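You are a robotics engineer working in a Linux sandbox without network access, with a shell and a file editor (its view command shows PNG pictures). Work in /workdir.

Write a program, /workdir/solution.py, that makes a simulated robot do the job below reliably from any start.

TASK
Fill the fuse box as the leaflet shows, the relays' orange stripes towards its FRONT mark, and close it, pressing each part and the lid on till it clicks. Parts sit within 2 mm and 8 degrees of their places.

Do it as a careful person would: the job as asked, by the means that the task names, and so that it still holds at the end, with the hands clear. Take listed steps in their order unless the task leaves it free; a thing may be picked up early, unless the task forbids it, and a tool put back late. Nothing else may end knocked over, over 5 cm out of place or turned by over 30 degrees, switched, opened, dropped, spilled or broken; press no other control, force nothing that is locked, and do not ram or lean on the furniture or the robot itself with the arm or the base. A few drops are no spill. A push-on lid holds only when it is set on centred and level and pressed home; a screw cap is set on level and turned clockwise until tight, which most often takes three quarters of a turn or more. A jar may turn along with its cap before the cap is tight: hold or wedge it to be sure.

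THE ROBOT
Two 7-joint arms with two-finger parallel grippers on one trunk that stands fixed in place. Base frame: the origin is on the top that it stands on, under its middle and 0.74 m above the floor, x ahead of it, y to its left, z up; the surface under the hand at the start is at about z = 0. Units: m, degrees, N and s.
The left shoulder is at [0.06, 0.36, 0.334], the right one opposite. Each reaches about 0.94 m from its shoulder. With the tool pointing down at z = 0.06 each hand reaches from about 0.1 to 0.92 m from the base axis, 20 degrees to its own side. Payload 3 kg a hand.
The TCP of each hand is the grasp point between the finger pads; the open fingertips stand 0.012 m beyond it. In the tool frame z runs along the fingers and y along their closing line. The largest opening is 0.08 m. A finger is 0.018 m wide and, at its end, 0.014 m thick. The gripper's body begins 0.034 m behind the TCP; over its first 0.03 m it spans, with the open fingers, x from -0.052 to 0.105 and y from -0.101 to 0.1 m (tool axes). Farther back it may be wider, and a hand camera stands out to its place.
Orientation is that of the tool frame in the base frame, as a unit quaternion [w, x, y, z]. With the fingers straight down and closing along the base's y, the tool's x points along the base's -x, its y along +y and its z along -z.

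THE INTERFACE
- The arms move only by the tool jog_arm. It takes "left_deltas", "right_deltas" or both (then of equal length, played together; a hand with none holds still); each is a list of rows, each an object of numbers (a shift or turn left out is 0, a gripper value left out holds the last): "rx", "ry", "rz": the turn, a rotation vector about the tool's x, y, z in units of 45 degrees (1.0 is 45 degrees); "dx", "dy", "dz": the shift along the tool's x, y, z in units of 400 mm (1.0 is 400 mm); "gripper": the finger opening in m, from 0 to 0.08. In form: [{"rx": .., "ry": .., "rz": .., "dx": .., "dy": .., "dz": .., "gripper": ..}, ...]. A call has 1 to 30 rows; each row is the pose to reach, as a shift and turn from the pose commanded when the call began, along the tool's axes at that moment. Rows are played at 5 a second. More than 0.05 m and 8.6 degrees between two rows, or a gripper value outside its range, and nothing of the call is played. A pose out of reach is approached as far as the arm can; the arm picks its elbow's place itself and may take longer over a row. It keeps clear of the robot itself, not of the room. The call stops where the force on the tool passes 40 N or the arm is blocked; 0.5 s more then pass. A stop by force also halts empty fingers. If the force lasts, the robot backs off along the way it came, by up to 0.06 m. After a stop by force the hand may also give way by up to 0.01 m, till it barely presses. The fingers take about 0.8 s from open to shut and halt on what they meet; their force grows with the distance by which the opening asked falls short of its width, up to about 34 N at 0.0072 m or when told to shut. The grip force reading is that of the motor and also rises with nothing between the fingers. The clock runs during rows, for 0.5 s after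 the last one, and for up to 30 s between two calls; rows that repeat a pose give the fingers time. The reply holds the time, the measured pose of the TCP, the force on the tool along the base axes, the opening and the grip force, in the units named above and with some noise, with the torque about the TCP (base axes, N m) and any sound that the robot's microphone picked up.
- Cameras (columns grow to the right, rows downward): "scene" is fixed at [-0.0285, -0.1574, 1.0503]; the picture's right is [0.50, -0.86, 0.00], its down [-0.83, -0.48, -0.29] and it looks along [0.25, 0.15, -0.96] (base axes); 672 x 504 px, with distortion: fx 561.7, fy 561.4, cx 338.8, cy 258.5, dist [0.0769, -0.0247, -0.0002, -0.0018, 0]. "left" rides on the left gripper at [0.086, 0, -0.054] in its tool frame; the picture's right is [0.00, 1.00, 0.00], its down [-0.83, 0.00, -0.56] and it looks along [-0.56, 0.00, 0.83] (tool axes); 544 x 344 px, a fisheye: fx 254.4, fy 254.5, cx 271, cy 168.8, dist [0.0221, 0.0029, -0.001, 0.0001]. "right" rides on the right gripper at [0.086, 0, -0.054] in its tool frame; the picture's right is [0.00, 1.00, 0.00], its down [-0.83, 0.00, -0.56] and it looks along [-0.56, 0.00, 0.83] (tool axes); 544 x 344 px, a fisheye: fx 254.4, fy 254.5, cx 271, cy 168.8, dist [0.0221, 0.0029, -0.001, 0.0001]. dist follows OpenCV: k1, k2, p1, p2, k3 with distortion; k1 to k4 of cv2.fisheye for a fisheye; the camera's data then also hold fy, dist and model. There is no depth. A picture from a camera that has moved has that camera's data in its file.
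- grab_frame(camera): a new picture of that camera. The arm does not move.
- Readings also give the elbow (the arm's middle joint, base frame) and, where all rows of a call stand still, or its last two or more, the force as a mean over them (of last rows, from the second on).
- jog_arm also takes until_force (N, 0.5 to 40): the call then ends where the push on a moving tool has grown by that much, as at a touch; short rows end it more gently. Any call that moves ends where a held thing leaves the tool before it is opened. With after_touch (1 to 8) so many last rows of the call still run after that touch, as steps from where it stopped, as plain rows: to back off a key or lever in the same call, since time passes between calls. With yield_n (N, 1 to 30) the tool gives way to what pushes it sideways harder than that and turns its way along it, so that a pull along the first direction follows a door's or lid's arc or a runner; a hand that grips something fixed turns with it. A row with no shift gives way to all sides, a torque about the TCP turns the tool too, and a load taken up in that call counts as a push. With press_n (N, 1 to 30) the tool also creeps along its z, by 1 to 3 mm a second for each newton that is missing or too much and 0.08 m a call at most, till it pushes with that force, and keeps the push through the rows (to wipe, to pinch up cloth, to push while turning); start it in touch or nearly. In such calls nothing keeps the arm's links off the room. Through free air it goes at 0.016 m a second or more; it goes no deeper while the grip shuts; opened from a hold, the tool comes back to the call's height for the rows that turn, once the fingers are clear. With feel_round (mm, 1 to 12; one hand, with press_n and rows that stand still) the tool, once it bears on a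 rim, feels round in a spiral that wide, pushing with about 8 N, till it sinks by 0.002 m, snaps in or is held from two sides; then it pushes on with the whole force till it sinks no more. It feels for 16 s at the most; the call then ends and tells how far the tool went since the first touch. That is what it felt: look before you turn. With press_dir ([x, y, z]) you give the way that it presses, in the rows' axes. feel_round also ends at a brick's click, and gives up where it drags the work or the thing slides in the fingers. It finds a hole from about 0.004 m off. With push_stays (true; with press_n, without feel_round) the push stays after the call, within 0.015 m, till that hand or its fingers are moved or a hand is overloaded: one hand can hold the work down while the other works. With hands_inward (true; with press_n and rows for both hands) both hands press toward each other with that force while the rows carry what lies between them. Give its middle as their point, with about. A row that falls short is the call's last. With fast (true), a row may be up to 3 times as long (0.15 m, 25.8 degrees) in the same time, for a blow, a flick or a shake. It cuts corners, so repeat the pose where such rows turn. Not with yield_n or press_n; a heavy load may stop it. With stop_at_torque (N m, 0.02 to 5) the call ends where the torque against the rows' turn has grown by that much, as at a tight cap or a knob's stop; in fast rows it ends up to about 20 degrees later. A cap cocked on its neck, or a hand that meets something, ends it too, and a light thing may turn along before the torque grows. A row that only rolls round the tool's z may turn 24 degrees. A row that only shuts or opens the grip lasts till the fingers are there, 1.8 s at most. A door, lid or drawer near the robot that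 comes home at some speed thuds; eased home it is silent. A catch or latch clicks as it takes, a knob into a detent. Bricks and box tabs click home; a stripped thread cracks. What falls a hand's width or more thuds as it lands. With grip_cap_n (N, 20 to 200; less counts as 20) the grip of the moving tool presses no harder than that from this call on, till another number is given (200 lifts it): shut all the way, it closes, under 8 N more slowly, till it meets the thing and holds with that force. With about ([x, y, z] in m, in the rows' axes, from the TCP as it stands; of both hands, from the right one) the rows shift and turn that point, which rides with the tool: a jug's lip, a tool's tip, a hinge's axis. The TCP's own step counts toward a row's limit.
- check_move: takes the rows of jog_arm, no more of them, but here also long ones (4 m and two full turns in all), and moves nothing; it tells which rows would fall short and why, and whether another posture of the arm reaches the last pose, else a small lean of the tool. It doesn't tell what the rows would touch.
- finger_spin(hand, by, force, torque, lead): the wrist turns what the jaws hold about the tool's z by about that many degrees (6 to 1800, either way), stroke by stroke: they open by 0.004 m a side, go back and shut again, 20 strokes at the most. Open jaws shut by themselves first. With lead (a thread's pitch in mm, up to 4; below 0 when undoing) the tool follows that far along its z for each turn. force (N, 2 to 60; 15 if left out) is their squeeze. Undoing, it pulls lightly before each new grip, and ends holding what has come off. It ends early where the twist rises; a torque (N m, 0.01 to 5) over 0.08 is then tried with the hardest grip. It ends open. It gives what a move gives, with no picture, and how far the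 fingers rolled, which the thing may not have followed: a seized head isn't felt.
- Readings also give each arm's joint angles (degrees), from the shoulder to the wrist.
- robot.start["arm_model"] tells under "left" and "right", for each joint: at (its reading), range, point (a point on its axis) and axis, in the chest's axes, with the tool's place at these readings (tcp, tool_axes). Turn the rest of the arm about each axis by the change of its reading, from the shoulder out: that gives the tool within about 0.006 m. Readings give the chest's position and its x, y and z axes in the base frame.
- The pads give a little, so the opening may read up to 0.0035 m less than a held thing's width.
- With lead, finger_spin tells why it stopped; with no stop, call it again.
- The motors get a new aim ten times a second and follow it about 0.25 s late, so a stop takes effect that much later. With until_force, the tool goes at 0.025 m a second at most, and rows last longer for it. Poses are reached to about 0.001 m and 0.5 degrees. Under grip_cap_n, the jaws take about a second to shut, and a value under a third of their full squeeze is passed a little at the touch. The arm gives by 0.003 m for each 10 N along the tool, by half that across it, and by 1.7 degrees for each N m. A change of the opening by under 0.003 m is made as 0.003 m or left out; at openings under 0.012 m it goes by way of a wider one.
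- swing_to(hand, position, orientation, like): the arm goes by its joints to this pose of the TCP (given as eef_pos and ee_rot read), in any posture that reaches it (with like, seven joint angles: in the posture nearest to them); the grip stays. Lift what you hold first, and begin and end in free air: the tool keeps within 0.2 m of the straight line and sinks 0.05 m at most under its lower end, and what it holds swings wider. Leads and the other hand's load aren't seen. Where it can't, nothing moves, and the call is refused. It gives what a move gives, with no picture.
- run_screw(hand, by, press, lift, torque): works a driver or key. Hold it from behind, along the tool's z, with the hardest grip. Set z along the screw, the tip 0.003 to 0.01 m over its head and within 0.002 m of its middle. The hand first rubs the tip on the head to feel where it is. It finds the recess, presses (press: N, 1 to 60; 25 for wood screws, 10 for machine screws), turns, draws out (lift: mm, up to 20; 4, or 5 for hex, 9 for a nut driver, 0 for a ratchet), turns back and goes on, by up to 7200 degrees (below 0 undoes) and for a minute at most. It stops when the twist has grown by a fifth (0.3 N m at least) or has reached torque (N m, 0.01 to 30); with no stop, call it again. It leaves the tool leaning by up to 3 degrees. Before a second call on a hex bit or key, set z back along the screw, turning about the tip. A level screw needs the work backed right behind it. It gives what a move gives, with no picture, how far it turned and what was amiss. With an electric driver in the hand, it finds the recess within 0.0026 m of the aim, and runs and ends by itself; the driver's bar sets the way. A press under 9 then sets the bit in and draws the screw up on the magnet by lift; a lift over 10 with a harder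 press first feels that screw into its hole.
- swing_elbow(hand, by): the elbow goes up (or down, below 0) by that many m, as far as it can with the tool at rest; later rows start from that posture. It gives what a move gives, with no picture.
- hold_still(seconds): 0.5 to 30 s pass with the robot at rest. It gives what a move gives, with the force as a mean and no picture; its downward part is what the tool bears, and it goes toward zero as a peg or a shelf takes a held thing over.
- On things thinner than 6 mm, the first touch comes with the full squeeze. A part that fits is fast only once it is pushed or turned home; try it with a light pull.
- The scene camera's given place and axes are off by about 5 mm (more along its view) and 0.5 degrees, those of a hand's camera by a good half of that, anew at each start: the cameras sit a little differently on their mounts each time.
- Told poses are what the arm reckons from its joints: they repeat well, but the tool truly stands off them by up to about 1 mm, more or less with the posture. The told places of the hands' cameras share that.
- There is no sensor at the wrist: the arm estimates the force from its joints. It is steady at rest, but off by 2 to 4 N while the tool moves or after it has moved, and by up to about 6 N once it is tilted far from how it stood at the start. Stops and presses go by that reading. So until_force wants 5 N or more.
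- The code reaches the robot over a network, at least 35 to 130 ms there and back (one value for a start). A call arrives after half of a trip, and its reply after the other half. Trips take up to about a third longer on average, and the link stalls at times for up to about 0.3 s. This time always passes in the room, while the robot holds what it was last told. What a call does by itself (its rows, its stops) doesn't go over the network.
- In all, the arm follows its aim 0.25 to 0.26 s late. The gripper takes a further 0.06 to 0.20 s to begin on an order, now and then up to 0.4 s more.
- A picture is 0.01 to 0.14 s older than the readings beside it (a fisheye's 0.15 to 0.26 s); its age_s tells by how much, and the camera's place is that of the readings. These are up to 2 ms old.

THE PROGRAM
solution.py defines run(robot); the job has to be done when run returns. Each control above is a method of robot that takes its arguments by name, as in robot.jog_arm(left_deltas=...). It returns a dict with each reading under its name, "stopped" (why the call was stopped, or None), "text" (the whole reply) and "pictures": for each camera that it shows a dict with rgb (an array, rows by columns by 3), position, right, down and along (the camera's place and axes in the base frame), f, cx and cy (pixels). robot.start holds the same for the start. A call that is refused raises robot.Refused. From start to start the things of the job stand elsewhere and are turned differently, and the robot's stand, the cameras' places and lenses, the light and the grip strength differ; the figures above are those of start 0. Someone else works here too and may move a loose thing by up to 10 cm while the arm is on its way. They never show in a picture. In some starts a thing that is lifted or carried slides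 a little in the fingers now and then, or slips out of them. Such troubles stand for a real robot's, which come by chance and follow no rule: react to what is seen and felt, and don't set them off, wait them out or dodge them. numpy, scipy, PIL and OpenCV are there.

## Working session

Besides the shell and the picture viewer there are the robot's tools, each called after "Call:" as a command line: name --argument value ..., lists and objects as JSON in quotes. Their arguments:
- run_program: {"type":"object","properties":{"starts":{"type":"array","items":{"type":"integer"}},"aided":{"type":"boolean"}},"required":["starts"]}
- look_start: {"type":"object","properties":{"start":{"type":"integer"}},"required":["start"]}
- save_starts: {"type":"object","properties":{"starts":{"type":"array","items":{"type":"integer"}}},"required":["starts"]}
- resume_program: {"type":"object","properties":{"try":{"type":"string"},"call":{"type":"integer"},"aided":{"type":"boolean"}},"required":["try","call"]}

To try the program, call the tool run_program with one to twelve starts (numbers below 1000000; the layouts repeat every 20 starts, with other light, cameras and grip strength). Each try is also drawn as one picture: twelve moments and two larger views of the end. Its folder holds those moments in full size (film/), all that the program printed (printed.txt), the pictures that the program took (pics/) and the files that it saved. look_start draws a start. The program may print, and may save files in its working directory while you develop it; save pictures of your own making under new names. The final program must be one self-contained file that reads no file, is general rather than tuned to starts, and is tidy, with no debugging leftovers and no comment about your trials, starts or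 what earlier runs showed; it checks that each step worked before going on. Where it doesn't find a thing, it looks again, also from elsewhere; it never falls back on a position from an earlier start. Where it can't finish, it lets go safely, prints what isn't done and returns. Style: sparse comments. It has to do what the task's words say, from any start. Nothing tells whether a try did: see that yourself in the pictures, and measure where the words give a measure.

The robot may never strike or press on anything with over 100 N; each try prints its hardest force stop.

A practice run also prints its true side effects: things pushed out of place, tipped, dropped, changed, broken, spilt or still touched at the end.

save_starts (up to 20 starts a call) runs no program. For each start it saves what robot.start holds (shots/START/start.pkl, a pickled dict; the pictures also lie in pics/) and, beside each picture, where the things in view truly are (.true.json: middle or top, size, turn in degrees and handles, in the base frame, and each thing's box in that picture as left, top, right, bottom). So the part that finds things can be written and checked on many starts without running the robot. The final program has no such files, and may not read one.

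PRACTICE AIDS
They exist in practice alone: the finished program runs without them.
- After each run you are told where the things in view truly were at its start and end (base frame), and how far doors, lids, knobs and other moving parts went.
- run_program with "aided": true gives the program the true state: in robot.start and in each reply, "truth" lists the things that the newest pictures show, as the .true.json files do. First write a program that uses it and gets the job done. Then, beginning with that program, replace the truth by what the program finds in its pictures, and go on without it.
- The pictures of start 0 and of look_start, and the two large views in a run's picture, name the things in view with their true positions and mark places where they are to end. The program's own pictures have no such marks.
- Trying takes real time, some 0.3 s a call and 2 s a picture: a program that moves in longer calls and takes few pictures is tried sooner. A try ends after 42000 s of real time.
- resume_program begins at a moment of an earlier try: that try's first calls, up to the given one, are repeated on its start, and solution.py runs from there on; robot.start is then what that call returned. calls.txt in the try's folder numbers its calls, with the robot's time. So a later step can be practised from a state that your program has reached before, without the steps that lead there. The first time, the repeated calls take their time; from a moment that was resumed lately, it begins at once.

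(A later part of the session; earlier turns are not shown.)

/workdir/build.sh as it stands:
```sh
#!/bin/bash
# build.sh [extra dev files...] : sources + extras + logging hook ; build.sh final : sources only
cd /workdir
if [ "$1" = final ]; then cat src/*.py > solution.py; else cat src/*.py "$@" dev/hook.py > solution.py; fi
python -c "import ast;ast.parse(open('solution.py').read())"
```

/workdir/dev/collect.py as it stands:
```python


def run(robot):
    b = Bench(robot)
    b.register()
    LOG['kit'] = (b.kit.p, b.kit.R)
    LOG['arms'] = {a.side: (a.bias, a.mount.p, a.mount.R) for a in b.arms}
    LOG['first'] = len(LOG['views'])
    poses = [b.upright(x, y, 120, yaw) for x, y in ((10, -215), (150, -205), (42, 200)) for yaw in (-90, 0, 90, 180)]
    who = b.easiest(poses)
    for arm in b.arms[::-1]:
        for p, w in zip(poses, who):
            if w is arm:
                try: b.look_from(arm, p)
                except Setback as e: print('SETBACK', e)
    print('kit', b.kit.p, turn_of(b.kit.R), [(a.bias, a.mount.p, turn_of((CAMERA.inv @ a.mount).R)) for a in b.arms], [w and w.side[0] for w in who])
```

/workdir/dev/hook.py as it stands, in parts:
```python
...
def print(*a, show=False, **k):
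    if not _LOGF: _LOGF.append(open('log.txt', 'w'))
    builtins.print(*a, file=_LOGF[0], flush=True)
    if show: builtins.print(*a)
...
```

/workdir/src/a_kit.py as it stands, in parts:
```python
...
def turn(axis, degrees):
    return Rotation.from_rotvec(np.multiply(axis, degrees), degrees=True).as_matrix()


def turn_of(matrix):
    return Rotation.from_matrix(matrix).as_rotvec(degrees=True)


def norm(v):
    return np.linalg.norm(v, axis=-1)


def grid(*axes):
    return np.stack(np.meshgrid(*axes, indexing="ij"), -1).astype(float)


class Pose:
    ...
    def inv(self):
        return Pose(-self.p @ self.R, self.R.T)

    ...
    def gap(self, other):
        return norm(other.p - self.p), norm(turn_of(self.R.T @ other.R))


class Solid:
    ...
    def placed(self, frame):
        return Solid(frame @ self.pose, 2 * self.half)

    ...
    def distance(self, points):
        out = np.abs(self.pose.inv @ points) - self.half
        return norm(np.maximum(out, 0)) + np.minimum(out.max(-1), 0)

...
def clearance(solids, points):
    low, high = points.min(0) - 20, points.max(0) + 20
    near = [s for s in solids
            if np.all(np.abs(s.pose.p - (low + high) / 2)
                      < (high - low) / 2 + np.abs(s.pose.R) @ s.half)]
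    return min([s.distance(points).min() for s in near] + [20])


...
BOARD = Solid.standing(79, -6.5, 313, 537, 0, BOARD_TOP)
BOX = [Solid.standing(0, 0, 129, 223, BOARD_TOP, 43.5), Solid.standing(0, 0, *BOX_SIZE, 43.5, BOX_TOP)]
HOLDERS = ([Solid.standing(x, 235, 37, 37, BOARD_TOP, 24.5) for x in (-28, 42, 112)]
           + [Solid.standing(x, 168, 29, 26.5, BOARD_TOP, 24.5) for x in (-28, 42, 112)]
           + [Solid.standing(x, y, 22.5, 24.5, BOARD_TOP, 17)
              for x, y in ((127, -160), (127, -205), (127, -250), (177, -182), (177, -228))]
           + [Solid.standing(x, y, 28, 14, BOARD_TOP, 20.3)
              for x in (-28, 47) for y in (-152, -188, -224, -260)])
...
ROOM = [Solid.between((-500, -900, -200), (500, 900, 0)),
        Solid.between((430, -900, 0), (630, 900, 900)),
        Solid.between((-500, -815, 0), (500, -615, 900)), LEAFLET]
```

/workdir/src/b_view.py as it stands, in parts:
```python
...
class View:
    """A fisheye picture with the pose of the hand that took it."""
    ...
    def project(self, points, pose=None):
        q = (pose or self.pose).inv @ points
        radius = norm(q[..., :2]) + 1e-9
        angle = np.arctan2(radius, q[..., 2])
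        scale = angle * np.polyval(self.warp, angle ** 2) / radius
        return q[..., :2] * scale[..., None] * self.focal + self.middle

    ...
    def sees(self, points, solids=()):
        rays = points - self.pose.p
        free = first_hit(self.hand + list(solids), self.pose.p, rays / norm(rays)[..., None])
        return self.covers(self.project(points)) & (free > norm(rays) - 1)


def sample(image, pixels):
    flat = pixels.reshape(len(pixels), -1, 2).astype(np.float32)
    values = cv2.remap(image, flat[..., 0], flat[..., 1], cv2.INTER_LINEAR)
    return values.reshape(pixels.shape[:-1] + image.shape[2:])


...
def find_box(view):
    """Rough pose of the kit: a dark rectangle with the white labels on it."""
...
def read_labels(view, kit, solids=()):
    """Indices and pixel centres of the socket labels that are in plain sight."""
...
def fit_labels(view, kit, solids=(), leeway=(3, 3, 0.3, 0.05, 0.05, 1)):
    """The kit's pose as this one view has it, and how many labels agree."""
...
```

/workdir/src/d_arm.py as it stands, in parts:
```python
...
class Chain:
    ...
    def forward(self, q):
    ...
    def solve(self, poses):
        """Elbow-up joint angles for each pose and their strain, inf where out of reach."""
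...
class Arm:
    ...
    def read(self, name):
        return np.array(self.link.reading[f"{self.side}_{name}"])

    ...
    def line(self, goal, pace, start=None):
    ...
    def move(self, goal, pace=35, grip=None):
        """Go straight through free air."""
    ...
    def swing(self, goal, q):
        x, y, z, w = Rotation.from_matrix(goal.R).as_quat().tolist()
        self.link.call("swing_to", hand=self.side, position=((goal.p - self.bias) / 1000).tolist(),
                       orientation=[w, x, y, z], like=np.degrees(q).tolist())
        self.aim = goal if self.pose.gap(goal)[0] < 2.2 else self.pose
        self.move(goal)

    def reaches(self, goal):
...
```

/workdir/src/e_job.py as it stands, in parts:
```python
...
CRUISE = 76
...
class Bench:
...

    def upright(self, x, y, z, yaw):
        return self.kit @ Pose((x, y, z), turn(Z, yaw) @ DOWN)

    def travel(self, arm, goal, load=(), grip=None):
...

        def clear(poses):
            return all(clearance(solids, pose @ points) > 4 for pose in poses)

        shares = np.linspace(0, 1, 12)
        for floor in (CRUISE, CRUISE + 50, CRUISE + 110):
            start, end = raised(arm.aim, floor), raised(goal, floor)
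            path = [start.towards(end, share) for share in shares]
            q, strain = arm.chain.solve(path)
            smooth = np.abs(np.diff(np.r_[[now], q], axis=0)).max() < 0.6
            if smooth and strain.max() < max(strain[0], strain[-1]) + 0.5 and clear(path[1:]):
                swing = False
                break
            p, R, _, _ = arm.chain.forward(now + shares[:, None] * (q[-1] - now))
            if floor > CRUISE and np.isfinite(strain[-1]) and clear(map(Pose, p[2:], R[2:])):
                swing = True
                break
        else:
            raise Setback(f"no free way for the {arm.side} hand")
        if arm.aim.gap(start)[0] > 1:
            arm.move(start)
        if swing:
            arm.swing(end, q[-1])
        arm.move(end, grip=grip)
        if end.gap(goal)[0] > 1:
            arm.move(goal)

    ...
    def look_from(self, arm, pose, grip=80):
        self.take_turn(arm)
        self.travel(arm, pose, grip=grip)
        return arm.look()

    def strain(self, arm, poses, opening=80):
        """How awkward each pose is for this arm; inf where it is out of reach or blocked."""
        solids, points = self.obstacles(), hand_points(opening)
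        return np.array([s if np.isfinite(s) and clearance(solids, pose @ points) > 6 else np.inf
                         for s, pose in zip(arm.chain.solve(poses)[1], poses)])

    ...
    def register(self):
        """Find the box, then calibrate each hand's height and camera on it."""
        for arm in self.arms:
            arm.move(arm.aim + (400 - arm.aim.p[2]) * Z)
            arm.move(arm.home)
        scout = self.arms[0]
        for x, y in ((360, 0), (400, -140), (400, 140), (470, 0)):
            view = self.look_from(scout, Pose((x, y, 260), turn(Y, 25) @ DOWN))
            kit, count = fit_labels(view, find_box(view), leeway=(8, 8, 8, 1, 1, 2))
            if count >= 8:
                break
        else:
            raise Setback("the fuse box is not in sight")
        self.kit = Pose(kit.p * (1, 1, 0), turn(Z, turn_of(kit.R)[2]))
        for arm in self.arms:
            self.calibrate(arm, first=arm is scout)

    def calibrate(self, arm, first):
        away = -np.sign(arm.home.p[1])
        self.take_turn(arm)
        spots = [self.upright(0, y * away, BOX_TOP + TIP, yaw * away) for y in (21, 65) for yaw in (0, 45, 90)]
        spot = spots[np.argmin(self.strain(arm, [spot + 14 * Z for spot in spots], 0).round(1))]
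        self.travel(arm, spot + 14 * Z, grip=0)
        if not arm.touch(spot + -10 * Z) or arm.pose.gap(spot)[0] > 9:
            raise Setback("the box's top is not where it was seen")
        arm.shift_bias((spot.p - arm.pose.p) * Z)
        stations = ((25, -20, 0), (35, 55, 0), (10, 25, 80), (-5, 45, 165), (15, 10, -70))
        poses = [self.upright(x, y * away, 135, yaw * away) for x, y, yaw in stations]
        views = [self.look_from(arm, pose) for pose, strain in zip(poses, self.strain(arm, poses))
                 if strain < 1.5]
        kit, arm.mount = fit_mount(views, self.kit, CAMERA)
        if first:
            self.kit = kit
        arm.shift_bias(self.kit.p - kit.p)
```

View /workdir/runs/014_start110/film.png

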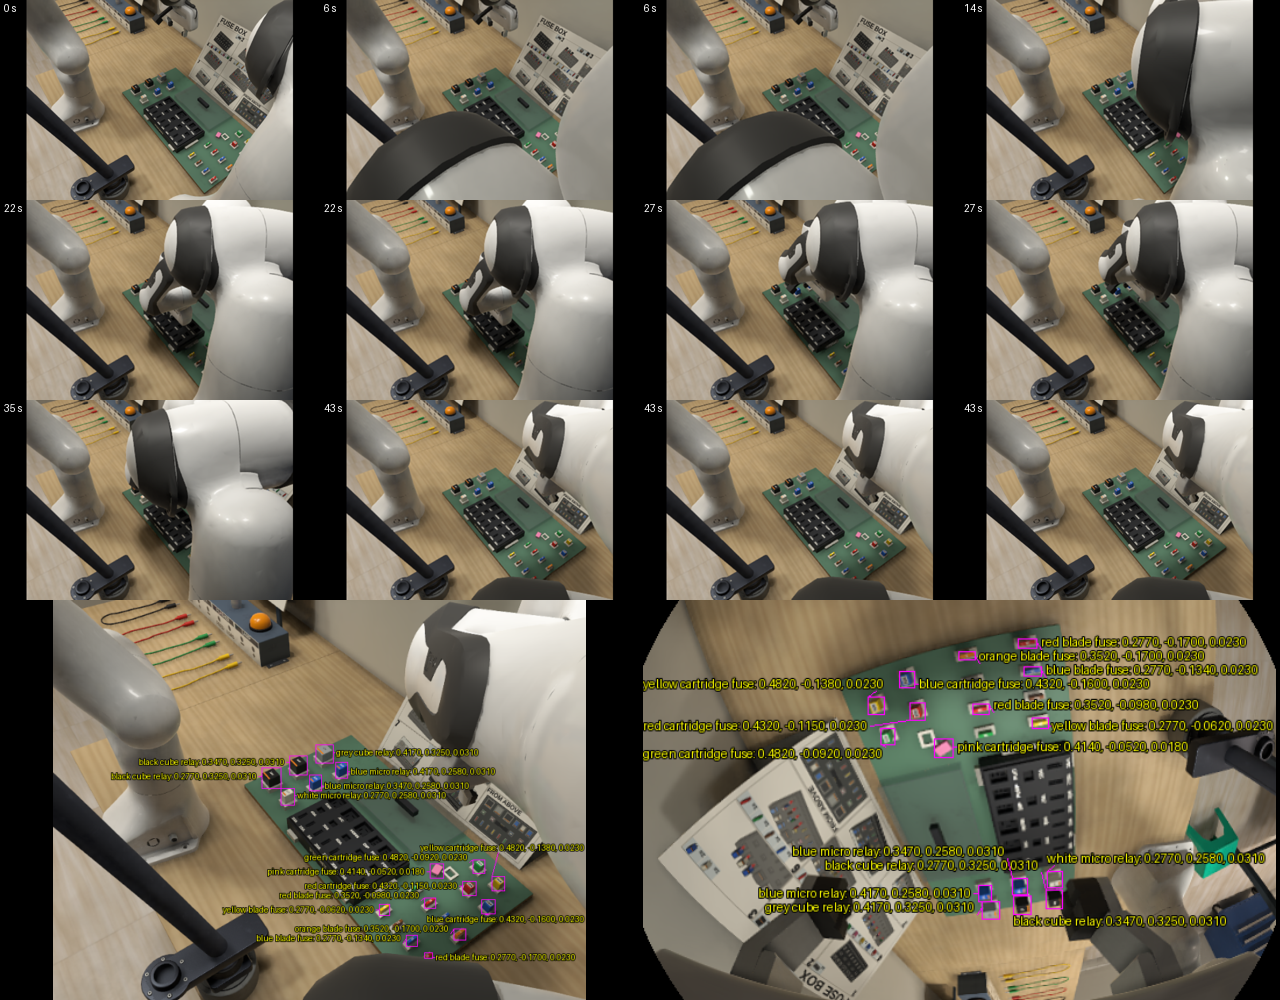

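```bash
cd /workdir && cat > solution.py <<'E'
def run(robot):
    print(robot.start['left_eef_pos'], robot.start['left_wrist_force'])
    rows=[{'dz':(i+1)*1.45/400} for i in range(17)]
    r=robot.jog_arm(left_deltas=rows, until_force=5)
    print(r['text'][:900])
    for k in range(3):
        r=robot.jog_arm(left_deltas=[{'dz':-8/400}]*2)
        r=robot.jog_arm(left_deltas=[{'dz':(i+1)*(0.7,1,3)[k]/400} for i in range(20 if k<2 else 6)], until_force=5)
        print(r['stopped'], r['left_eef_pos'], r['time_s'])
E
```

```text
(no output)
```

Call:
resume_program --try "014_start118" --call 24 --aided true

```text
start 118: the program ran to its end; ended at 61 s after 7 calls; force stops 0; side effects: none; picture: runs/015_start118/film.png
truly, at the start (base frame, m): black cube relay middle [0.347, 0.325, 0.031], turned -90.0 degrees; grey cube relay middle [0.417, 0.325, 0.031], turned -90.0 degrees; black cube relay middle [0.277, 0.325, 0.031], turned -90.0 degrees; blue micro relay middle [0.417, 0.258, 0.031], turned -90.0 degrees; white micro relay middle [0.277, 0.258, 0.031], turned -90.0 degrees; blue micro relay middle [0.347, 0.258, 0.031], turned -90.0 degrees; green cartridge fuse middle [0.482, -0.092, 0.023], turned -90.0 degrees; pink cartridge fuse middle [0.432, -0.07, 0.023], turned -90.0 degrees; yellow cartridge fuse middle [0.482, -0.138, 0.023], turned -90.0 degrees; blue cartridge fuse middle [0.432, -0.16, 0.023], turned -90.0 degrees; red cartridge fuse middle [0.432, -0.115, 0.023], turned -90.0 degrees; red blade fuse middle [0.352, -0.098, 0.023], turned -90.0 degrees; blue blade fuse middle [0.277, -0.134, 0.023], turned -90.0 degrees; orange blade fuse middle [0.368, -0.197, 0.009], turned -150.0 degrees; red blade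 fuse middle [0.277, -0.17, 0.023], turned -90.0 degrees; green blade fuse middle [0.352, -0.062, 0.023], turned -90.0 degrees
truly, at the end (base frame, m): black cube relay middle [0.347, 0.325, 0.031], turned -90.0 degrees; grey cube relay middle [0.417, 0.325, 0.031], turned -90.0 degrees; black cube relay middle [0.277, 0.325, 0.031], turned -90.0 degrees; blue micro relay middle [0.417, 0.258, 0.031], turned -90.0 degrees; white micro relay middle [0.277, 0.258, 0.031], turned -90.0 degrees; blue micro relay middle [0.347, 0.258, 0.031], turned -90.0 degrees; green cartridge fuse middle [0.482, -0.092, 0.023], turned -90.0 degrees; pink cartridge fuse middle [0.432, -0.07, 0.023], turned -90.0 degrees; yellow cartridge fuse middle [0.482, -0.138, 0.023], turned -90.0 degrees; blue cartridge fuse middle [0.432, -0.16, 0.023], turned -90.0 degrees; red cartridge fuse middle [0.432, -0.115, 0.023], turned -90.0 degrees; red blade fuse middle [0.352, -0.098, 0.023], turned -90.0 degrees; blue blade fuse middle [0.277, -0.134, 0.023], turned -90.0 degrees; orange blade fuse middle [0.368, -0.197, 0.009], turned -150.0 degrees; yellow blade fuse middle [0.291, -0.042, 0.015], turned -79.0 degrees; red blade fuse middle [0.277, -0.17, 0.023], turned -90.0 degrees
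[0.3056, 0.0691, 0.0768] [-0.2, -0.1, 0.6]
time_s: 50.2
left_eef_pos: [0.3056, 0.0688, 0.0625]
left_ee_rot: [-0.001, -0.001, 1.0, 0.0]
left_wrist_force: [-1.1, -0.3, 1.3]
left_wrist_torque: [0.04, -0.18, 0.11]
left_gripper_width: 0.0
left_finger_force: 21.9
left_joint angles: [19.0, 11.9, 25.3, 157.6, -23.2, 12.7, 66.6]
left_elbow: [0.1789, 0.2821, 0.6279]
right_eef_pos: [0.4297, -0.3599, 0.5198]
right_ee_rot: [0.001, 0.001, 1.0, 0.001]
right_wrist_force: [1.0, 2.2, -3.0]
right_wrist_torque: [-0.19, 0.28, 0.09]
right_gripper_width: 0.08
right_finger_force: 0.1
right_joint angles: [0.0, -32.9, 0.0, 122.9, 0.1, 90.0, 0.1]
right_elbow: [-0.043, -0.36, 0.6441]
left joints allow a turn about the tool's z of: [310.0, -120.0]
chest position: [0.0001, 0.0001, 0.334]
chest axes: [[1.0, 0.0, 0.0], [0.0, 1.0, 0.0], [0.0, 0.0, 1.0]]
stopped in row 12 (left hand): the force on the tool changed by as much as was asked; the commanded pose now l
stopped in row 15 (left hand): the force on the tool changed by as much as was asked; the commanded pose now lies on the row's line, as far along as the tool got [0.3054, 0.0689, 0.0627] 54.8
stopped in row 10 (left hand): the force on the tool changed by as much as was asked; the commanded pose now lies on the row's line, as far along as the tool got [0.306, 0.069, 0.0625] 58.3
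stopped in row 5 (left hand): the force on the tool changed by as much as was asked; the commanded pose now lies on the row's line, as far along as the tool got [0.3061, 0.0685, 0.0624] 60.8
```

```bash
cd /workdir && cat > dev/load.py <<'E'
import pickle, json, glob, os, re, sys, time
import numpy as np, cv2
np.set_printoptions(precision=2, suppress=True, linewidth=200)
for _f in sorted(glob.glob('/workdir/src/*.py')): exec(compile(open(_f).read(), _f, 'exec'))
def load(run, final=True):
    d = '/workdir/runs/' + run
    L = pickle.load(open(d + '/log.pkl', 'rb'))
    fs = [f for f in sorted(glob.glob(d + '/pics/*.png'), key=lambda f: int(os.path.basename(f).split('_')[0])) if not os.path.basename(f).startswith('000') and 'scene' not in f]
    vs = []
    for f, e in zip(fs, L['views']):
        j = json.load(open(f[:-4] + '.json')); j['rgb'] = cv2.imread(f)[..., ::-1].copy()
        tool, mount = Pose(*e['tool']), Pose(*e['mount'])
        if final and 'arms' in L:
            b, mp, mR = L['arms'][e['side']]
            tool, mount = tool + (b - e['bias']), Pose(mp, mR)
        v = View(j, tool, mount, e['opening']); v.side = e['side']; v.truth = e['truth']; v.file = f; v.index = len(vs); v.entry = e
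        vs.append(v)
    return L, vs
def tile(ims, cols):
    h = max(i.shape[0] for i in ims); w = max(i.shape[1] for i in ims)
    ims = [np.pad(i, ((0, h - i.shape[0] + 2), (0, w - i.shape[1] + 2), (0, 0))) for i in ims]
    ims += [ims[0] * 0] * (-len(ims) % cols)
    return np.vstack([np.hstack(ims[i:i + cols]) for i in range(0, len(ims), cols)])
def save(im, name='/workdir/v.png'): cv2.imwrite(name, np.clip(im, 0, 255).astype(np.uint8)[..., ::-1])
E
cat > t.py <<'E'
exec(open('dev/load.py').read())
L,vs=load('014_start119')
k,c=fit_labels(vs[0], find_box(vs[0]), leeway=(8, 8, 8, 1, 1, 2)); print(k.p,turn_of(k.R),c)
kit=Pose(k.p*(1,1,0),turn(Z,turn_of(k.R)[2]))
for v in vs[1:]:
    s,c=fit_labels(v,kit,leeway=(8,8,8,2,2,1)); print(s.p,turn_of(s.R),c,len(read_labels(v,kit)[0]),len(read_labels(v,s)[0]))
    t=time.time();f=find_box(v); s,c=fit_labels(v,f,leeway=(8,8,8,2,2,1)); print('  ',f.p,s.p,turn_of(s.R),c,time.time()-t)
print(vs[1].truth[0])
E
python t.py
```

```text
[ 253.55 -112.84    2.11] [ 0.58  0.1  -0.06] 12
[ 253.42 -112.79    2.02] [ 0.23 -0.42  0.14] 13 13 13
   [ 253.5 -113.5    0. ] [ 253.42 -112.79    2.02] [ 0.23 -0.42  0.14] 13 0.7572402954101562
[ 258.69 -113.34    2.26] [-0.   -0.46 -0.  ] 7 8 8
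   [ 258. -112.    0.] [ 258.7  -113.34    2.26] [-0.   -0.47 -0.  ] 7 0.7630500793457031
[ 259.02 -107.74    2.24] [-0.02  0.25  0.04] 11 11 11
   [ 258. -109.    0.] [ 259.03 -107.74    2.24] [-0.02  0.25  0.04] 11 0.7892551422119141
{'name': 'black cube relay', 'centre': [0.297, 0.125, 0.031], 'size': [0.028, 0.028, 0.036], 'yaw': -90.0, 'tilt': 0, 'foot_top_z': [0.014, 0.049]}
```

```bash
cd /workdir && python - <<'E'
s=open('src/e_job.py').read()
old=s[s.index("        stations = ((25"):s.index("        kit, arm.mount = fit_mount")]
new='''        views = []
        for yaw, z in ((0, 135), (45, 165), (90, 145), (165, 135), (-70, 150)):
            poses = [self.upright(x, y * away, z, yaw * away) for x in (0, 25) for y in (0, 40, -40)]
            strain = self.strain(arm, poses).round(1)
            if strain.min() < 1.5:
                views.append(self.look_from(arm, poses[strain.argmin()]))
'''
s=s.replace(old,new)
s=s.replace('''        def clear(poses):
            return all(clearance(solids, pose @ points) > 4 for pose in poses)
''','''        def clear(poses, q):
            return (self.elbow_room(arm, q).all()
                    and all(clearance(solids, pose @ points) > 4 for pose in poses))
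''')
s=s.replace("and clear(path[1:]):","and clear(path[1:], q[1:]):")
s=s.replace('''            p, R, _, _ = arm.chain.forward(now + shares[:, None] * (q[-1] - now))
            if floor > CRUISE and np.isfinite(strain[-1]) and clear(map(Pose, p[2:], R[2:])):''','''            q = now + shares[2:, None] * (q[-1] - now)
            p, R, _, _ = arm.chain.forward(q)
            if floor > CRUISE and np.isfinite(strain[-1]) and clear(map(Pose, p, R), q):''')
s=s.replace('''    def upright(self''','''    def elbow_room(self, arm, q):
        elbows = arm.chain.forward(q)[2][:, 2]
        return np.all([wall.placed(self.kit).distance(elbows) > 100 for wall in ROOM if self.kit], 0)

    def upright(self''')
s=s.replace('''        return np.array([s if np.isfinite(s) and clearance(solids, pose @ points) > 6 else np.inf
                         for s, pose in zip(arm.chain.solve(poses)[1], poses)])''','''        q, strain = arm.chain.solve(poses)
        strain = np.where(self.elbow_room(arm, q), strain, np.inf)
        return np.array([s if np.isfinite(s) and clearance(solids, pose @ points) > 6 else np.inf
                         for s, pose in zip(strain, poses)])''')
s=s.replace('''        if swing:
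            arm.swing(end, q[-1])
        arm.move(end, grip=grip)
''','''        if swing:
            arm.swing(end, q[-1])
        arm.move(end, grip=grip)
''')
open('src/e_job.py','w').write(s)
s=open('src/d_arm.py').read()
s=s.replace('''        self.aim = goal if self.pose.gap(goal)[0] < 2.2 else self.pose
        self.move(goal)
''','''        self.aim = goal if self.pose.gap(goal)[0] < 2.2 else self.pose
''')
open('src/d_arm.py','w').write(s)
s=open('src/b_view.py').read()
s=s.replace("        if count >= 8:\n            index","        if count >= 6:\n            index")
open('src/b_view.py','w').write(s)
E
./build.sh dev/collect.py
cat > t.py <<'E'
exec(open('dev/load.py').read())
L,vs=load('013_start100')
save(tile([v.rgb for v in vs[L['first']:]],3))
E
python t.py
```

```text
(no output)
```

View /workdir/v.png

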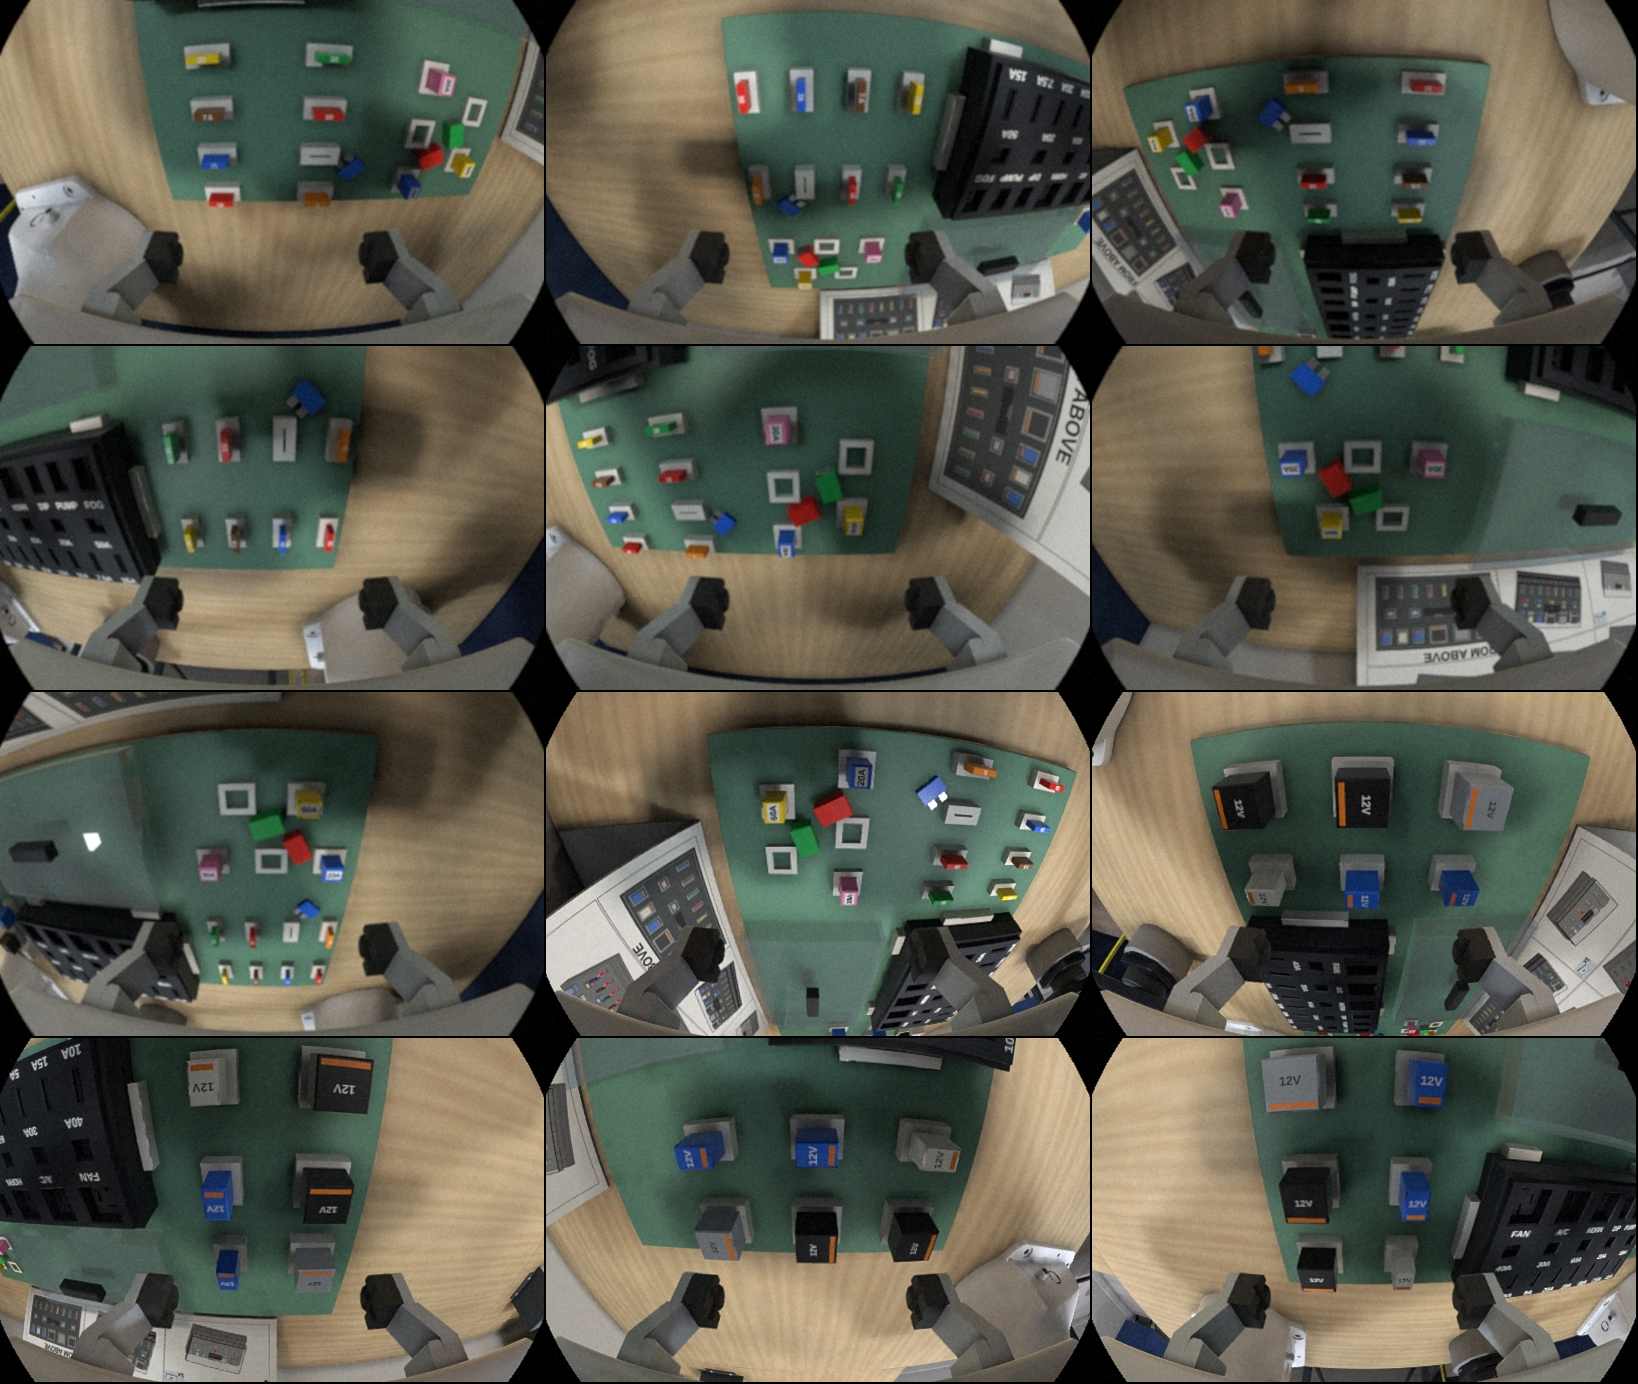

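```bash
cd /workdir && cat dev/edge.py && cat > t.py <<'E'
exec(open('dev/load.py').read())
runs=[os.path.basename(d) for d in sorted(glob.glob('runs/01[34]_*'))]+['012_start19']
out={}
for r in runs:
    L,vs=load(r)
    if 'kit' not in L: continue
    T={}
    for v in vs:
        for t in v.truth or []:
            key=(t['name'],)+tuple(np.round(np.array(t['centre'][:2])*1000/8)) if 'centre' in t else None
            if key: T[key]=t
    kit=Pose(*L['kit'])
    print(r,len(T))
    for t in T.values():
        if 'fuse' in t['name'] and 'box' not in t['name'] or 'relay' in t['name']:
            if t['yaw']!=-90 or t['tilt']: print('   ',t['name'],(kit.inv@(np.array(t['centre'])*1000)).round(),t['size'],t['yaw'],t['tilt'],t['foot_top_z'])
E
python t.py | cut -c1-140 | awk '!s[$1$2$3$4$5$6$7]++'
```

```text
import sys; sys.path.insert(0,'/workdir/dev')
from vis import *
np.set_printoptions(precision=2,suppress=True,linewidth=200)
def rz(d): return Rot.from_euler('z',d,degrees=True).as_matrix()
LAB,CORR,PV,LOFF=pickle.load(open('/workdir/dev/ba2.pkl','rb'))
def cams(run,idx):
    L=pickle.load(open('/workdir/runs/%s/log.pkl'%run,'rb')); out=[]
    for i in idx:
        l=L[i]; c=Cam(l['pic'],PV[i] if run=='006_start0' and i<16 else CORR[l['cam']])
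        if l['cam']=='left': c.p=c.p+LOFF
        c.img=np.sqrt(c.rgb.astype(np.float32)+6); c.state=l['state']; c.h=l['cam']; out.append(c)
    return out
EDG=[(a,sb,sc) for a in range(3) for sb in(-1,1) for sc in(-1,1)]
def samples(c,box,nobottom=True):
    p,R,h=box; e=(c.p-p)@R; U=[];D=[]
    for a,sb,sc in EDG:
        b,d=(a+1)%3,(a+2)%3
        if not(e[b]*sb>h[b] or e[d]*sc>h[d]): continue
        u=np.zeros(3);u[b]=sb;u[d]=sc; t=np.eye(3)[a]
        if nobottom and u[2]<0: continue
        ends=c.proj(p+np.array([(u-t)*h,(u+t)*h])@R.T); n=int(np.clip(np.linalg.norm(ends[0]-ends[1])/6,0,12))
        for s in (np.arange(n)+.5)/max(n,1)*1.7-.85: U.append(u+s*t); D.append(t)
    return np.array(U).reshape(-1,3),np.array(D).reshape(-1,3)
def meas(c,P,T,r):
    uv=c.proj(P); t=c.proj(P+T*1e-4)-uv; t/=np.linalg.norm(t,axis=1)[:,None]; n=t[:,::-1]*[1,-1]
    s=np.arange(-r-1,r+1.01,.25)
    g=(uv[:,None,None]+s[None,:,None,None]*n[:,None,None]+np.array([-2,-1,0,1,2])[None,None,:,None]*t[:,None,None]).astype(np.float32)
    a=cv2.remap(c.img,g[...,0].reshape(len(P),-1),g[...,1].reshape(len(P),-1),cv2.INTER_CUBIC).reshape(len(P),len(s),5,3).mean(2)
    d=np.linalg.norm(a[:,6:]-a[:,:-6],axis=2); s=s[3:-3]
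    pk=(d[:,1:-1]>d[:,:-2])&(d[:,1:-1]>=d[:,2:]); sc=np.where(pk,d[:,1:-1]*np.exp(-.5*(s[1:-1]/(r*.7))**2),0)
    i=sc.argmax(1)+1; k=np.arange(len(P)); a,b,e=d[k,i-1],d[k,i],d[k,i+1]
    off=s[i]+.125*(a-e)/np.minimum(a-2*b+e,-1e-6)
    w=np.clip(sc.max(1)/1.0,0,1)*(uv[:,0]>4)*(uv[:,0]<540)*(uv[:,1]>4)*(uv[:,1]<340)
    return uv+np.clip(off,-r,r)[:,None]*n,n,w
def fit(C,model,x0,sig,rs=(4,3,2,1.5,1.5),keep=None,nobottom=True):
    x=np.array(x0,float); x0=x.copy()
    for r in rs:
        obs=[]
        for c in C:
            for j,b in enumerate(model(x)):
                U,D=samples(c,b,nobottom)
                if not len(U): continue
                P=b[0]+(U*b[2])@b[1].T
                t,n,w=meas(c,P,D@b[1].T,r)
                if keep is not None: w=w*keep(P,U,j)
                obs.append((c,j,U,t,n,w))
        def f(x):
            B=model(x)
            return np.concatenate([((c.proj(B[j][0]+(U*B[j][2])@B[j][1].T)-t)*n).sum(1)*w for c,j,U,t,n,w in obs]+[0.1*(x-x0)/sig])
        res=least_squares(f,x,loss='cauchy',f_scale=r/4,x_scale=sig); x=res.x
    return x,np.median(np.abs(res.fun[res.fun!=0]))
def draw(C,boxes,centre,half=40,sc=5,cols=4,n='/workdir/v.png'):
    ims=[]
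    for c in C:
        u=c.proj(centre); M=np.array([[-sc,0,(u[0]+half)*sc],[0,-sc,(u[1]+half)*sc]])
        im=cv2.warpAffine(c.rgb,M,(2*half*sc,)*2,flags=cv2.INTER_CUBIC)
        for b in boxes:
            U,D=samples(c,b,False)
            for q in c.proj(b[0]+(U*b[2])@b[1].T): cv2.circle(im,tuple(np.round(M@np.r_[q,1]).astype(int).tolist()),1,(255,0,255),-1)
        ims.append(im)
    while len(ims)%cols: ims.append(ims[0]*0)
    im=np.vstack([np.hstack(ims[i:i+cols]) for i in range(0,len(ims),cols)])
    if n: save(im,n)
    return im
def B(x,y,z0,z1,sx,sy,yaw=0): return (np.array([x,y,(z0+z1)/2])*1e-3,rz(yaw),np.array([sx,sy,z1-z0])*5e-4)
013_start100 16
    green cartridge fuse [ 158. -202.   18.] [0.014, 0.012, 0.022] -162.0 90 [0.012, 0.024]
    red cartridge fuse [ 140. -224.   18.] [0.014, 0.012, 0.022] -63.0 90 [0.012, 0.024]
013_start101 16
    blue micro relay [132. 196.  20.] [0.015, 0.022, 0.036] -56.0 90 [0.012, 0.027]
    yellow blade fuse [  -2. -152.   15.] [0.005, 0.019, 0.019] -148.0 90 [0.012, 0.017]
013_start103 16
    blue micro relay [126. 199.  20.] [0.015, 0.022, 0.036] 156.0 90 [0.012, 0.027]
    blue micro relay [ 21. 196.  20.] [0.015, 0.022, 0.036] -154.0 90 [0.012, 0.027]
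    yellow blade fuse [ -32. -136.   15.] [0.005, 0.019, 0.019] -172.0 90 [0.012, 0.017]
013_start104 16
    green cartridge fuse [ 159. -166.   18.] [0.014, 0.012, 0.022] -32.0 90 [0.012, 0.024]
013_start105 16
013_start106 16
    red cartridge fuse [ 145. -198.   18.] [0.014, 0.012, 0.022] 0.0 90 [0.012, 0.024]
013_start107 16
    green cartridge fuse [ 158. -163.   18.] [0.014, 0.012, 0.022] -72.0 90 [0.012, 0.024]
    pink cartridge fuse [ 106. -148.   18.] [0.014, 0.012, 0.022] -33.0 90 [0.012, 0.024]
013_start108 16
    blue blade fuse [ -17. -243.   15.] [0.005, 0.019, 0.019] -8.0 90 [0.012, 0.017]
013_start109 16
    orange blade fuse [  76. -284.    9.] [0.005, 0.019, 0.019] -93.0 180 [0.0, 0.019]
014_start102 16
    pink cartridge fuse [ 107. -150.   18.] [0.014, 0.012, 0.022] -3.0 90 [0.012, 0.024]
    red blade fuse [  65. -173.   15.] [0.005, 0.019, 0.019] 136.0 90 [0.012, 0.017]
014_start111 16
    blue cartridge fuse [ 131. -269.   18.] [0.014, 0.012, 0.022] 91.0 90 [0.012, 0.024]
014_start112 16
    blue blade fuse [ -15. -206.   15.] [0.005, 0.019, 0.019] 180.0 90 [0.012, 0.017]
    yellow blade fuse [  -3. -151.   15.] [0.005, 0.019, 0.019] 160.0 90 [0.012, 0.017]
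014_start113 16
    blue cartridge fuse [ 108. -244.   18.] [0.014, 0.012, 0.022] -5.0 90 [0.012, 0.024]
    yellow blade fuse [ -56. -153.   15.] [0.005, 0.019, 0.019] 149.0 90 [0.012, 0.017]
014_start114 16
014_start115 16
    grey cube relay [ 91. 241.  31.] [0.028, 0.028, 0.036] 8.0 2 [0.013, 0.049]
014_start116 16
    blue micro relay [100. 193.  20.] [0.015, 0.022, 0.036] -14.0 90 [0.012, 0.027]
    blue blade fuse [ -14. -209.   15.] [0.005, 0.019, 0.019] -112.0 90 [0.012, 0.017]
    red blade fuse [  -2. -263.   15.] [0.005, 0.019, 0.019] 3.0 90 [0.012, 0.017]
014_start117 16
    black cube relay [ 58. 221.  32.] [0.028, 0.028, 0.036] 136.0 1 [0.014, 0.05]
    pink cartridge fuse [ 105. -176.   18.] [0.014, 0.012, 0.022] 11.0 90 [0.012, 0.024]
014_start118 17
    orange blade fuse [  63. -287.    9.] [0.005, 0.019, 0.019] -150.0 180 [0.0, 0.019]
    yellow blade fuse [ -15. -132.   15.] [0.005, 0.019, 0.019] -80.0 90 [0.012, 0.017]
012_start19 17
    blue blade fuse [  -6. -234.   15.] [0.005, 0.019, 0.019] 150.0 90 [0.012, 0.017]
    red blade fuse [ -26. -308.    3.] [0.005, 0.019, 0.019] 115.0 90 [0.0, 0.005]
```

```bash
cd /workdir && cat > t.py <<'E'
exec(open('dev/load.py').read())
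runs=[os.path.basename(d) for d in sorted(glob.glob('runs/01[34]_*'))]+['012_start19']
PARTS=[('black',-28,235,28,28,25,49),('black',42,235,28,28,25,49),('grey',112,235,28,28,25,49),('white',-28,168,22,15,25,49),('blue',42,168,22,15,25,49),
('green',177,-182,12,14,18,34),('yellow',177,-228,12,14,18,34),('pink',127,-160,12,14,18,34),('red',127,-205,12,14,18,34),('blue',127,-250,12,14,18,34),
('green',47,-152,19,5,21,32.5),('red',47,-188,19,5,21,32.5),('orange',47,-260,19,5,21,32.5),('yellow',-28,-152,19,5,21,32.5),('brown',-28,-188,19,5,21,32.5),('blue',-28,-224,19,5,21,32.5)]
D=[]
for r in runs:
    L,vs=load(r)
    if 'kit' not in L: continue
    kit=Pose(*L['kit']); fx=[s.placed(kit) for s in [BOARD]+BOX+HOLDERS]
    for v in vs[L['first']:]:
        img=cv2.GaussianBlur(v.rgb.astype(np.float32),(0,0),.7)
        def col(P,n=3):
            P=kit@P; ok=v.sees(P,fx)
            return np.median(sample(img,v.project(P[ok])[None])[0],0) if ok.sum()>=n else None
        g=grid(np.arange(-70,230,6),np.r_[np.arange(-270,-125,6),np.arange(125,255,6)],[12.1]).reshape(-1,3)
        board=col(g,30)
        if board is None: continue
        for p in g[np.random.choice(len(g),12)]:
            if min(s.distance(kit@p) for s in fx[1:])>14:
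                c=col(p+grid([-1,1],[-1,1],[0]).reshape(-1,3))
                if c is not None: D.append(('board',r,v.side,c,board))
        for x in range(-70,230,40):
            c=col(grid([x-1,x+1],[-295,-297,280,282],[.1]).reshape(-1,3))
            if c is not None: D.append(('wood',r,v.side,c,board))
        for x,y in((-28,235),(112,235)):
            for d in(-16.5,16.5):
                e=(kit.inv@v.pose.p)[1]-y
                if d*e>0 and abs(e)>20:
                    c=col(grid(x+np.linspace(-12,12,5),[y+d],[24.6]).reshape(-1,3))
                    if c is not None: D.append(('holder',r,v.side,c,board))
        for name,x,y,a,b,z0,z1 in PARTS:
            nm=name+(' cube' if a==28 else ' micro' if a==22 else ' cart' if a==12 else ' blade')
            if not any(t['name'].startswith(nm) and t['tilt']==0 and norm((kit.inv@(np.array(t['centre'])*1e3))[:2]-(x,y))<3 for w in vs for t in w.truth): continue
            e=kit.inv@v.pose.p-(x,y,z1)
            for ax,h,o in((0,a/2,b/2),(1,b/2,a/2)):
                if abs(e[ax])/norm(e)<.35 or o<3: continue
                P=np.zeros((9,3)); P[:,ax]=np.sign(e[ax])*h; u=grid([-.5,0,.5],[.35,.5,.65]).reshape(-1,2); P[:,1-ax]=u[:,0]*o; P[:,2]=z0+u[:,1]*(z1-z0)
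                c=col(P+(x,y,0))
                if c is not None: D.append((name,r,v.side,c,board))
            if a>=22 :
                c=col(grid([x+a*.36],y+np.linspace(-.3,.3,5)*b,[z1]).reshape(-1,3))
                if c is not None: D.append((name,r,v.side,c,board))
                c=col(grid([x-a*.36],y+np.linspace(-.3,.3,5)*b,[z1]).reshape(-1,3))
                if c is not None: D.append(('stripe',r,v.side,c,board))
            if a==19:
                c=col(grid([x-7.3,x+7.3],[y-.3,y+.3],[z1]).reshape(-1,3))
                if c is not None: D.append((name,r,v.side,c,board))
pickle.dump(D,open('dev/colours.pkl','wb'))
E
python t.py; cat > t2.py <<'E'
exec(open('dev/load.py').read())
D=pickle.load(open('dev/colours.pkl','rb'))
names=sorted({d[0] for d in D})
B=np.array([d[4] for d in D]); b0=np.exp(np.log(B/B.mean(1,keepdims=True)).mean(0)); print('board',b0,np.log(B/B.mean(1,keepdims=True)).std(0), np.percentile(B.mean(1),(0,5,50,95,100)))
COL=dict(black=(0,0,0),grey=(128,128,128),white=(200,200,200),blue=(0,0,255),green=(0,200,0),yellow=(220,200,0),pink=(255,100,200),red=(255,0,0),orange=(255,128,0),brown=(110,60,20),board=(0,120,120),wood=(200,170,120),holder=(170,170,255),stripe=(160,0,160))
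ims=[]
for mode in(0,1):
    im=np.full((760,760,3),255,np.uint8)
    for n in names:
        C=np.array([d[3] for d in D if d[0]==n]); Bn=np.array([d[4] for d in D if d[0]==n])
        if mode: C=C/Bn*b0*80
        f=(C+4)/(C+4).sum(1,keepdims=True)
        u=np.c_[(f[:,0]-f[:,1])*.707,(f[:,0]+f[:,1]-2*f[:,2])*.408]
        for q in u: cv2.circle(im,(int(330+q[0]*700),int(330-q[1]*700)),1,COL[n],-1)
        if mode: print(n,len(C),np.median(C,0),'u',np.median(u,0),np.percentile(u,(5,95),0).T.ravel(),'lum',np.percentile(C.mean(1),(2,50,98)))
    ims.append(im)
save(np.hstack(ims))
E
python t2.py
```

```text
board [0.86 1.16 0.98] [0.04 0.02 0.03] [ 32.27  48.9   75.39  97.71 117.96]
black 287 [25.31 27.06 24.74] u [-0.01  0.01] [-0.04  0.01 -0.02  0.04] lum [ 7.65 25.89 79.3 ]
blue 402 [ 26.97  58.99 118.78] u [-0.1  -0.28] [-0.12 -0.06 -0.32 -0.17] lum [ 31.77  68.42 149.38]
board 580 [73.95 99.96 84.6 ] u [-0.07  0.01] [-0.09  0.01 -0.01  0.05] lum [ 36.41  86.68 140.29]
green 169 [23.05 80.51 35.13] u [-0.27  0.08] [-0.31 -0.18  0.06  0.11] lum [19.15 45.42 89.6 ]
grey 142 [91.02 96.47 93.57] u [-0.01  0.  ] [-0.03  0.01 -0.02  0.02] lum [ 42.35  94.23 179.66]
holder 149 [70.33 68.54 62.38] u [0.   0.03] [-0.01  0.01  0.01  0.04] lum [ 28.87  67.32 171.57]
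orange 154 [120.28  71.53  25.1 ] u [0.15 0.24] [0.09 0.2  0.19 0.33] lum [ 44.1   72.32 157.1 ]
pink 121 [106.68  61.77  78.51] u [0.13 0.02] [0.11 0.14 0.01 0.04] lum [ 41.61  82.13 114.93]
red 347 [106.31  32.76  26.85] u [0.28 0.19] [0.18 0.4  0.12 0.26] lum [17.1  57.59 87.2 ]
stripe 369 [150.99  96.18  56.95] u [0.13 0.17] [0.05 0.17 0.07 0.26] lum [ 52.84 101.63 172.72]
white 205 [116.16 116.8  105.8 ] u [-0.    0.03] [-0.01  0.01  0.01  0.05] lum [ 68.85 111.77 227.08]
wood 1585 [132.04 117.89  89.59] u [0.03 0.08] [-0.04  0.06  0.02  0.1 ] lum [ 43.58 113.18 200.97]
yellow 286 [130.31 108.35  16.17] u [0.05 0.28] [0.   0.07 0.18 0.35] lum [ 33.78  85.05 203.17]
```

View /workdir/v.png

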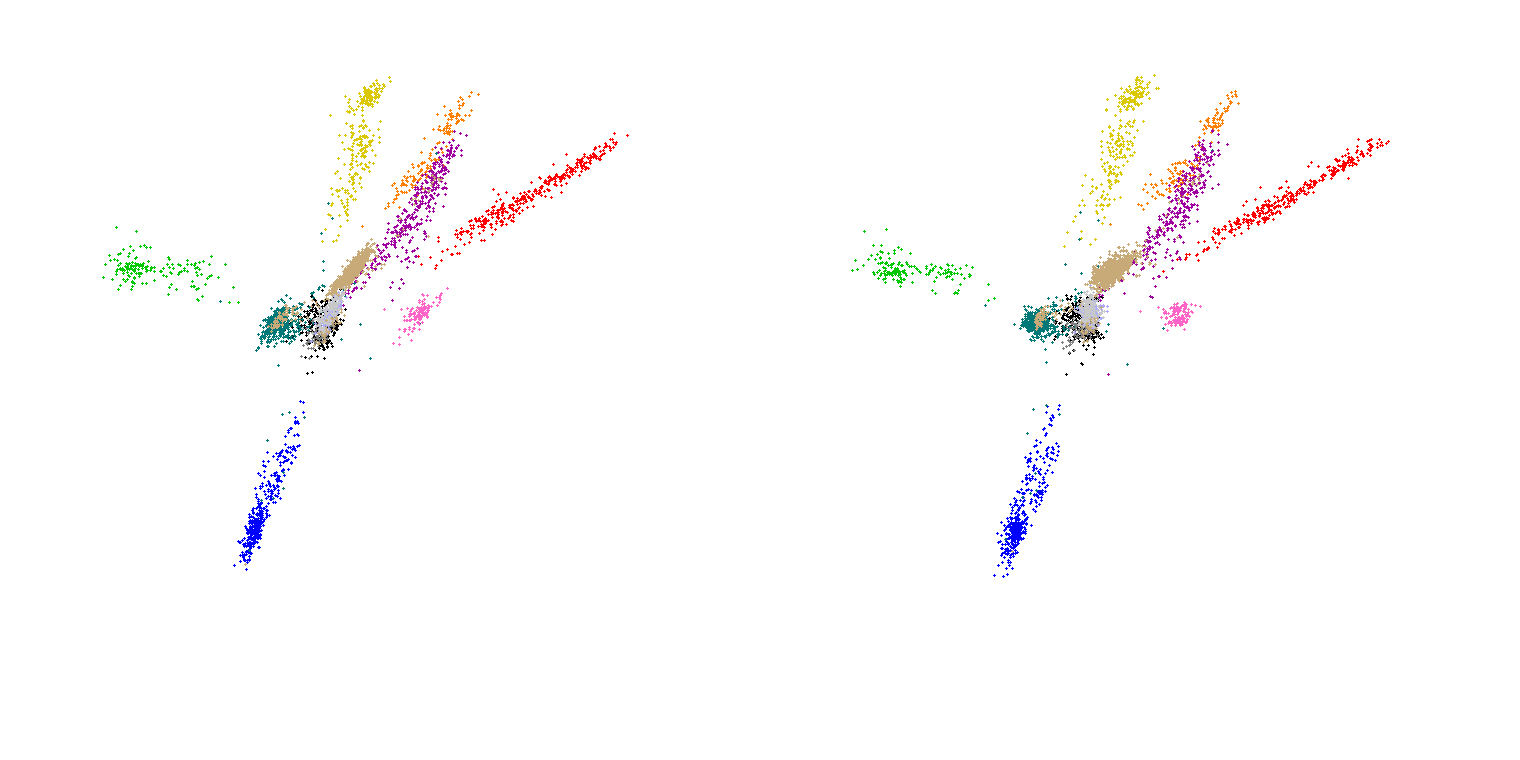

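```bash
cd /workdir && cat >> dev/load.py <<'E'
def crop(v, P, half=24, sc=5, solids=(), dots=()):
    """Perspective crop about a 3D point, half = mm."""
    d = P - v.pose.p; dist = norm(d); a = d / dist
    r = np.cross(v.pose.R[:, 1], a); r /= norm(r); dn = np.cross(a, r)
    n = int(2 * half * sc); g = (np.arange(n) - (n - 1) / 2) / sc
    pts = P + g[None, :, None] * r + g[:, None, None] * dn
    px = v.project(pts).astype(np.float32)
    im = cv2.remap(np.ascontiguousarray(v.rgb), px[..., 0], px[..., 1], cv2.INTER_CUBIC)
    def to(Q):
        q = Q - v.pose.p; q = q * (dist / (q @ a))[..., None]
        return np.stack([q @ r, q @ dn], -1) * sc + (n - 1) / 2
    for s in solids:
        e = s.pose.inv @ v.pose.p
        for ax in range(3):
            b, c = (ax + 1) % 3, (ax + 2) % 3
            for sb in (-1, 1):
                for sc_ in (-1, 1):
                    if e[b] * sb > s.half[b] or e[c] * sc_ > s.half[c]:
                        u = np.zeros((2, 3)); u[:, b] = sb; u[:, c] = sc_; u[:, ax] = (-1, 1)
                        q = (to(s.pose @ (u * s.half)) * 16).round().astype(int)
                        cv2.line(im, tuple(q[0].tolist()), tuple(q[1].tolist()), (255, 0, 255), 1, cv2.LINE_AA, 4)
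    for Q in dots: cv2.circle(im, tuple(to(Q).round().astype(int).tolist()), 3, (0, 255, 255), -1)
    return im
def nearest(vs, P, n):
    return sorted([v for v in vs if v.sees(P[None]).all()], key=lambda v: norm(v.pose.p - P))[:n]
E
cat > t.py <<'E'
exec(open('dev/load.py').read())
ims=[]
for r,p in (('013_start100',(150,-213,18)),('013_start101',(132,196,20)),('013_start101',(-2,-152,15)),('013_start109',(76,-284,9)),('013_start108',(-28,-188,25)),('014_start117',(58,221,32))):
    L,vs=load(r); kit=Pose(*L['kit']); P=kit@np.array(p,float)
    ims+=[crop(v,P,28,4.5) for v in nearest(vs[L['first']:],P,4)]
    ims+=[ims[0]*0]*(-len(ims)%4)
save(tile(ims,4))
E
python t.py
```

```text
(no output)
```

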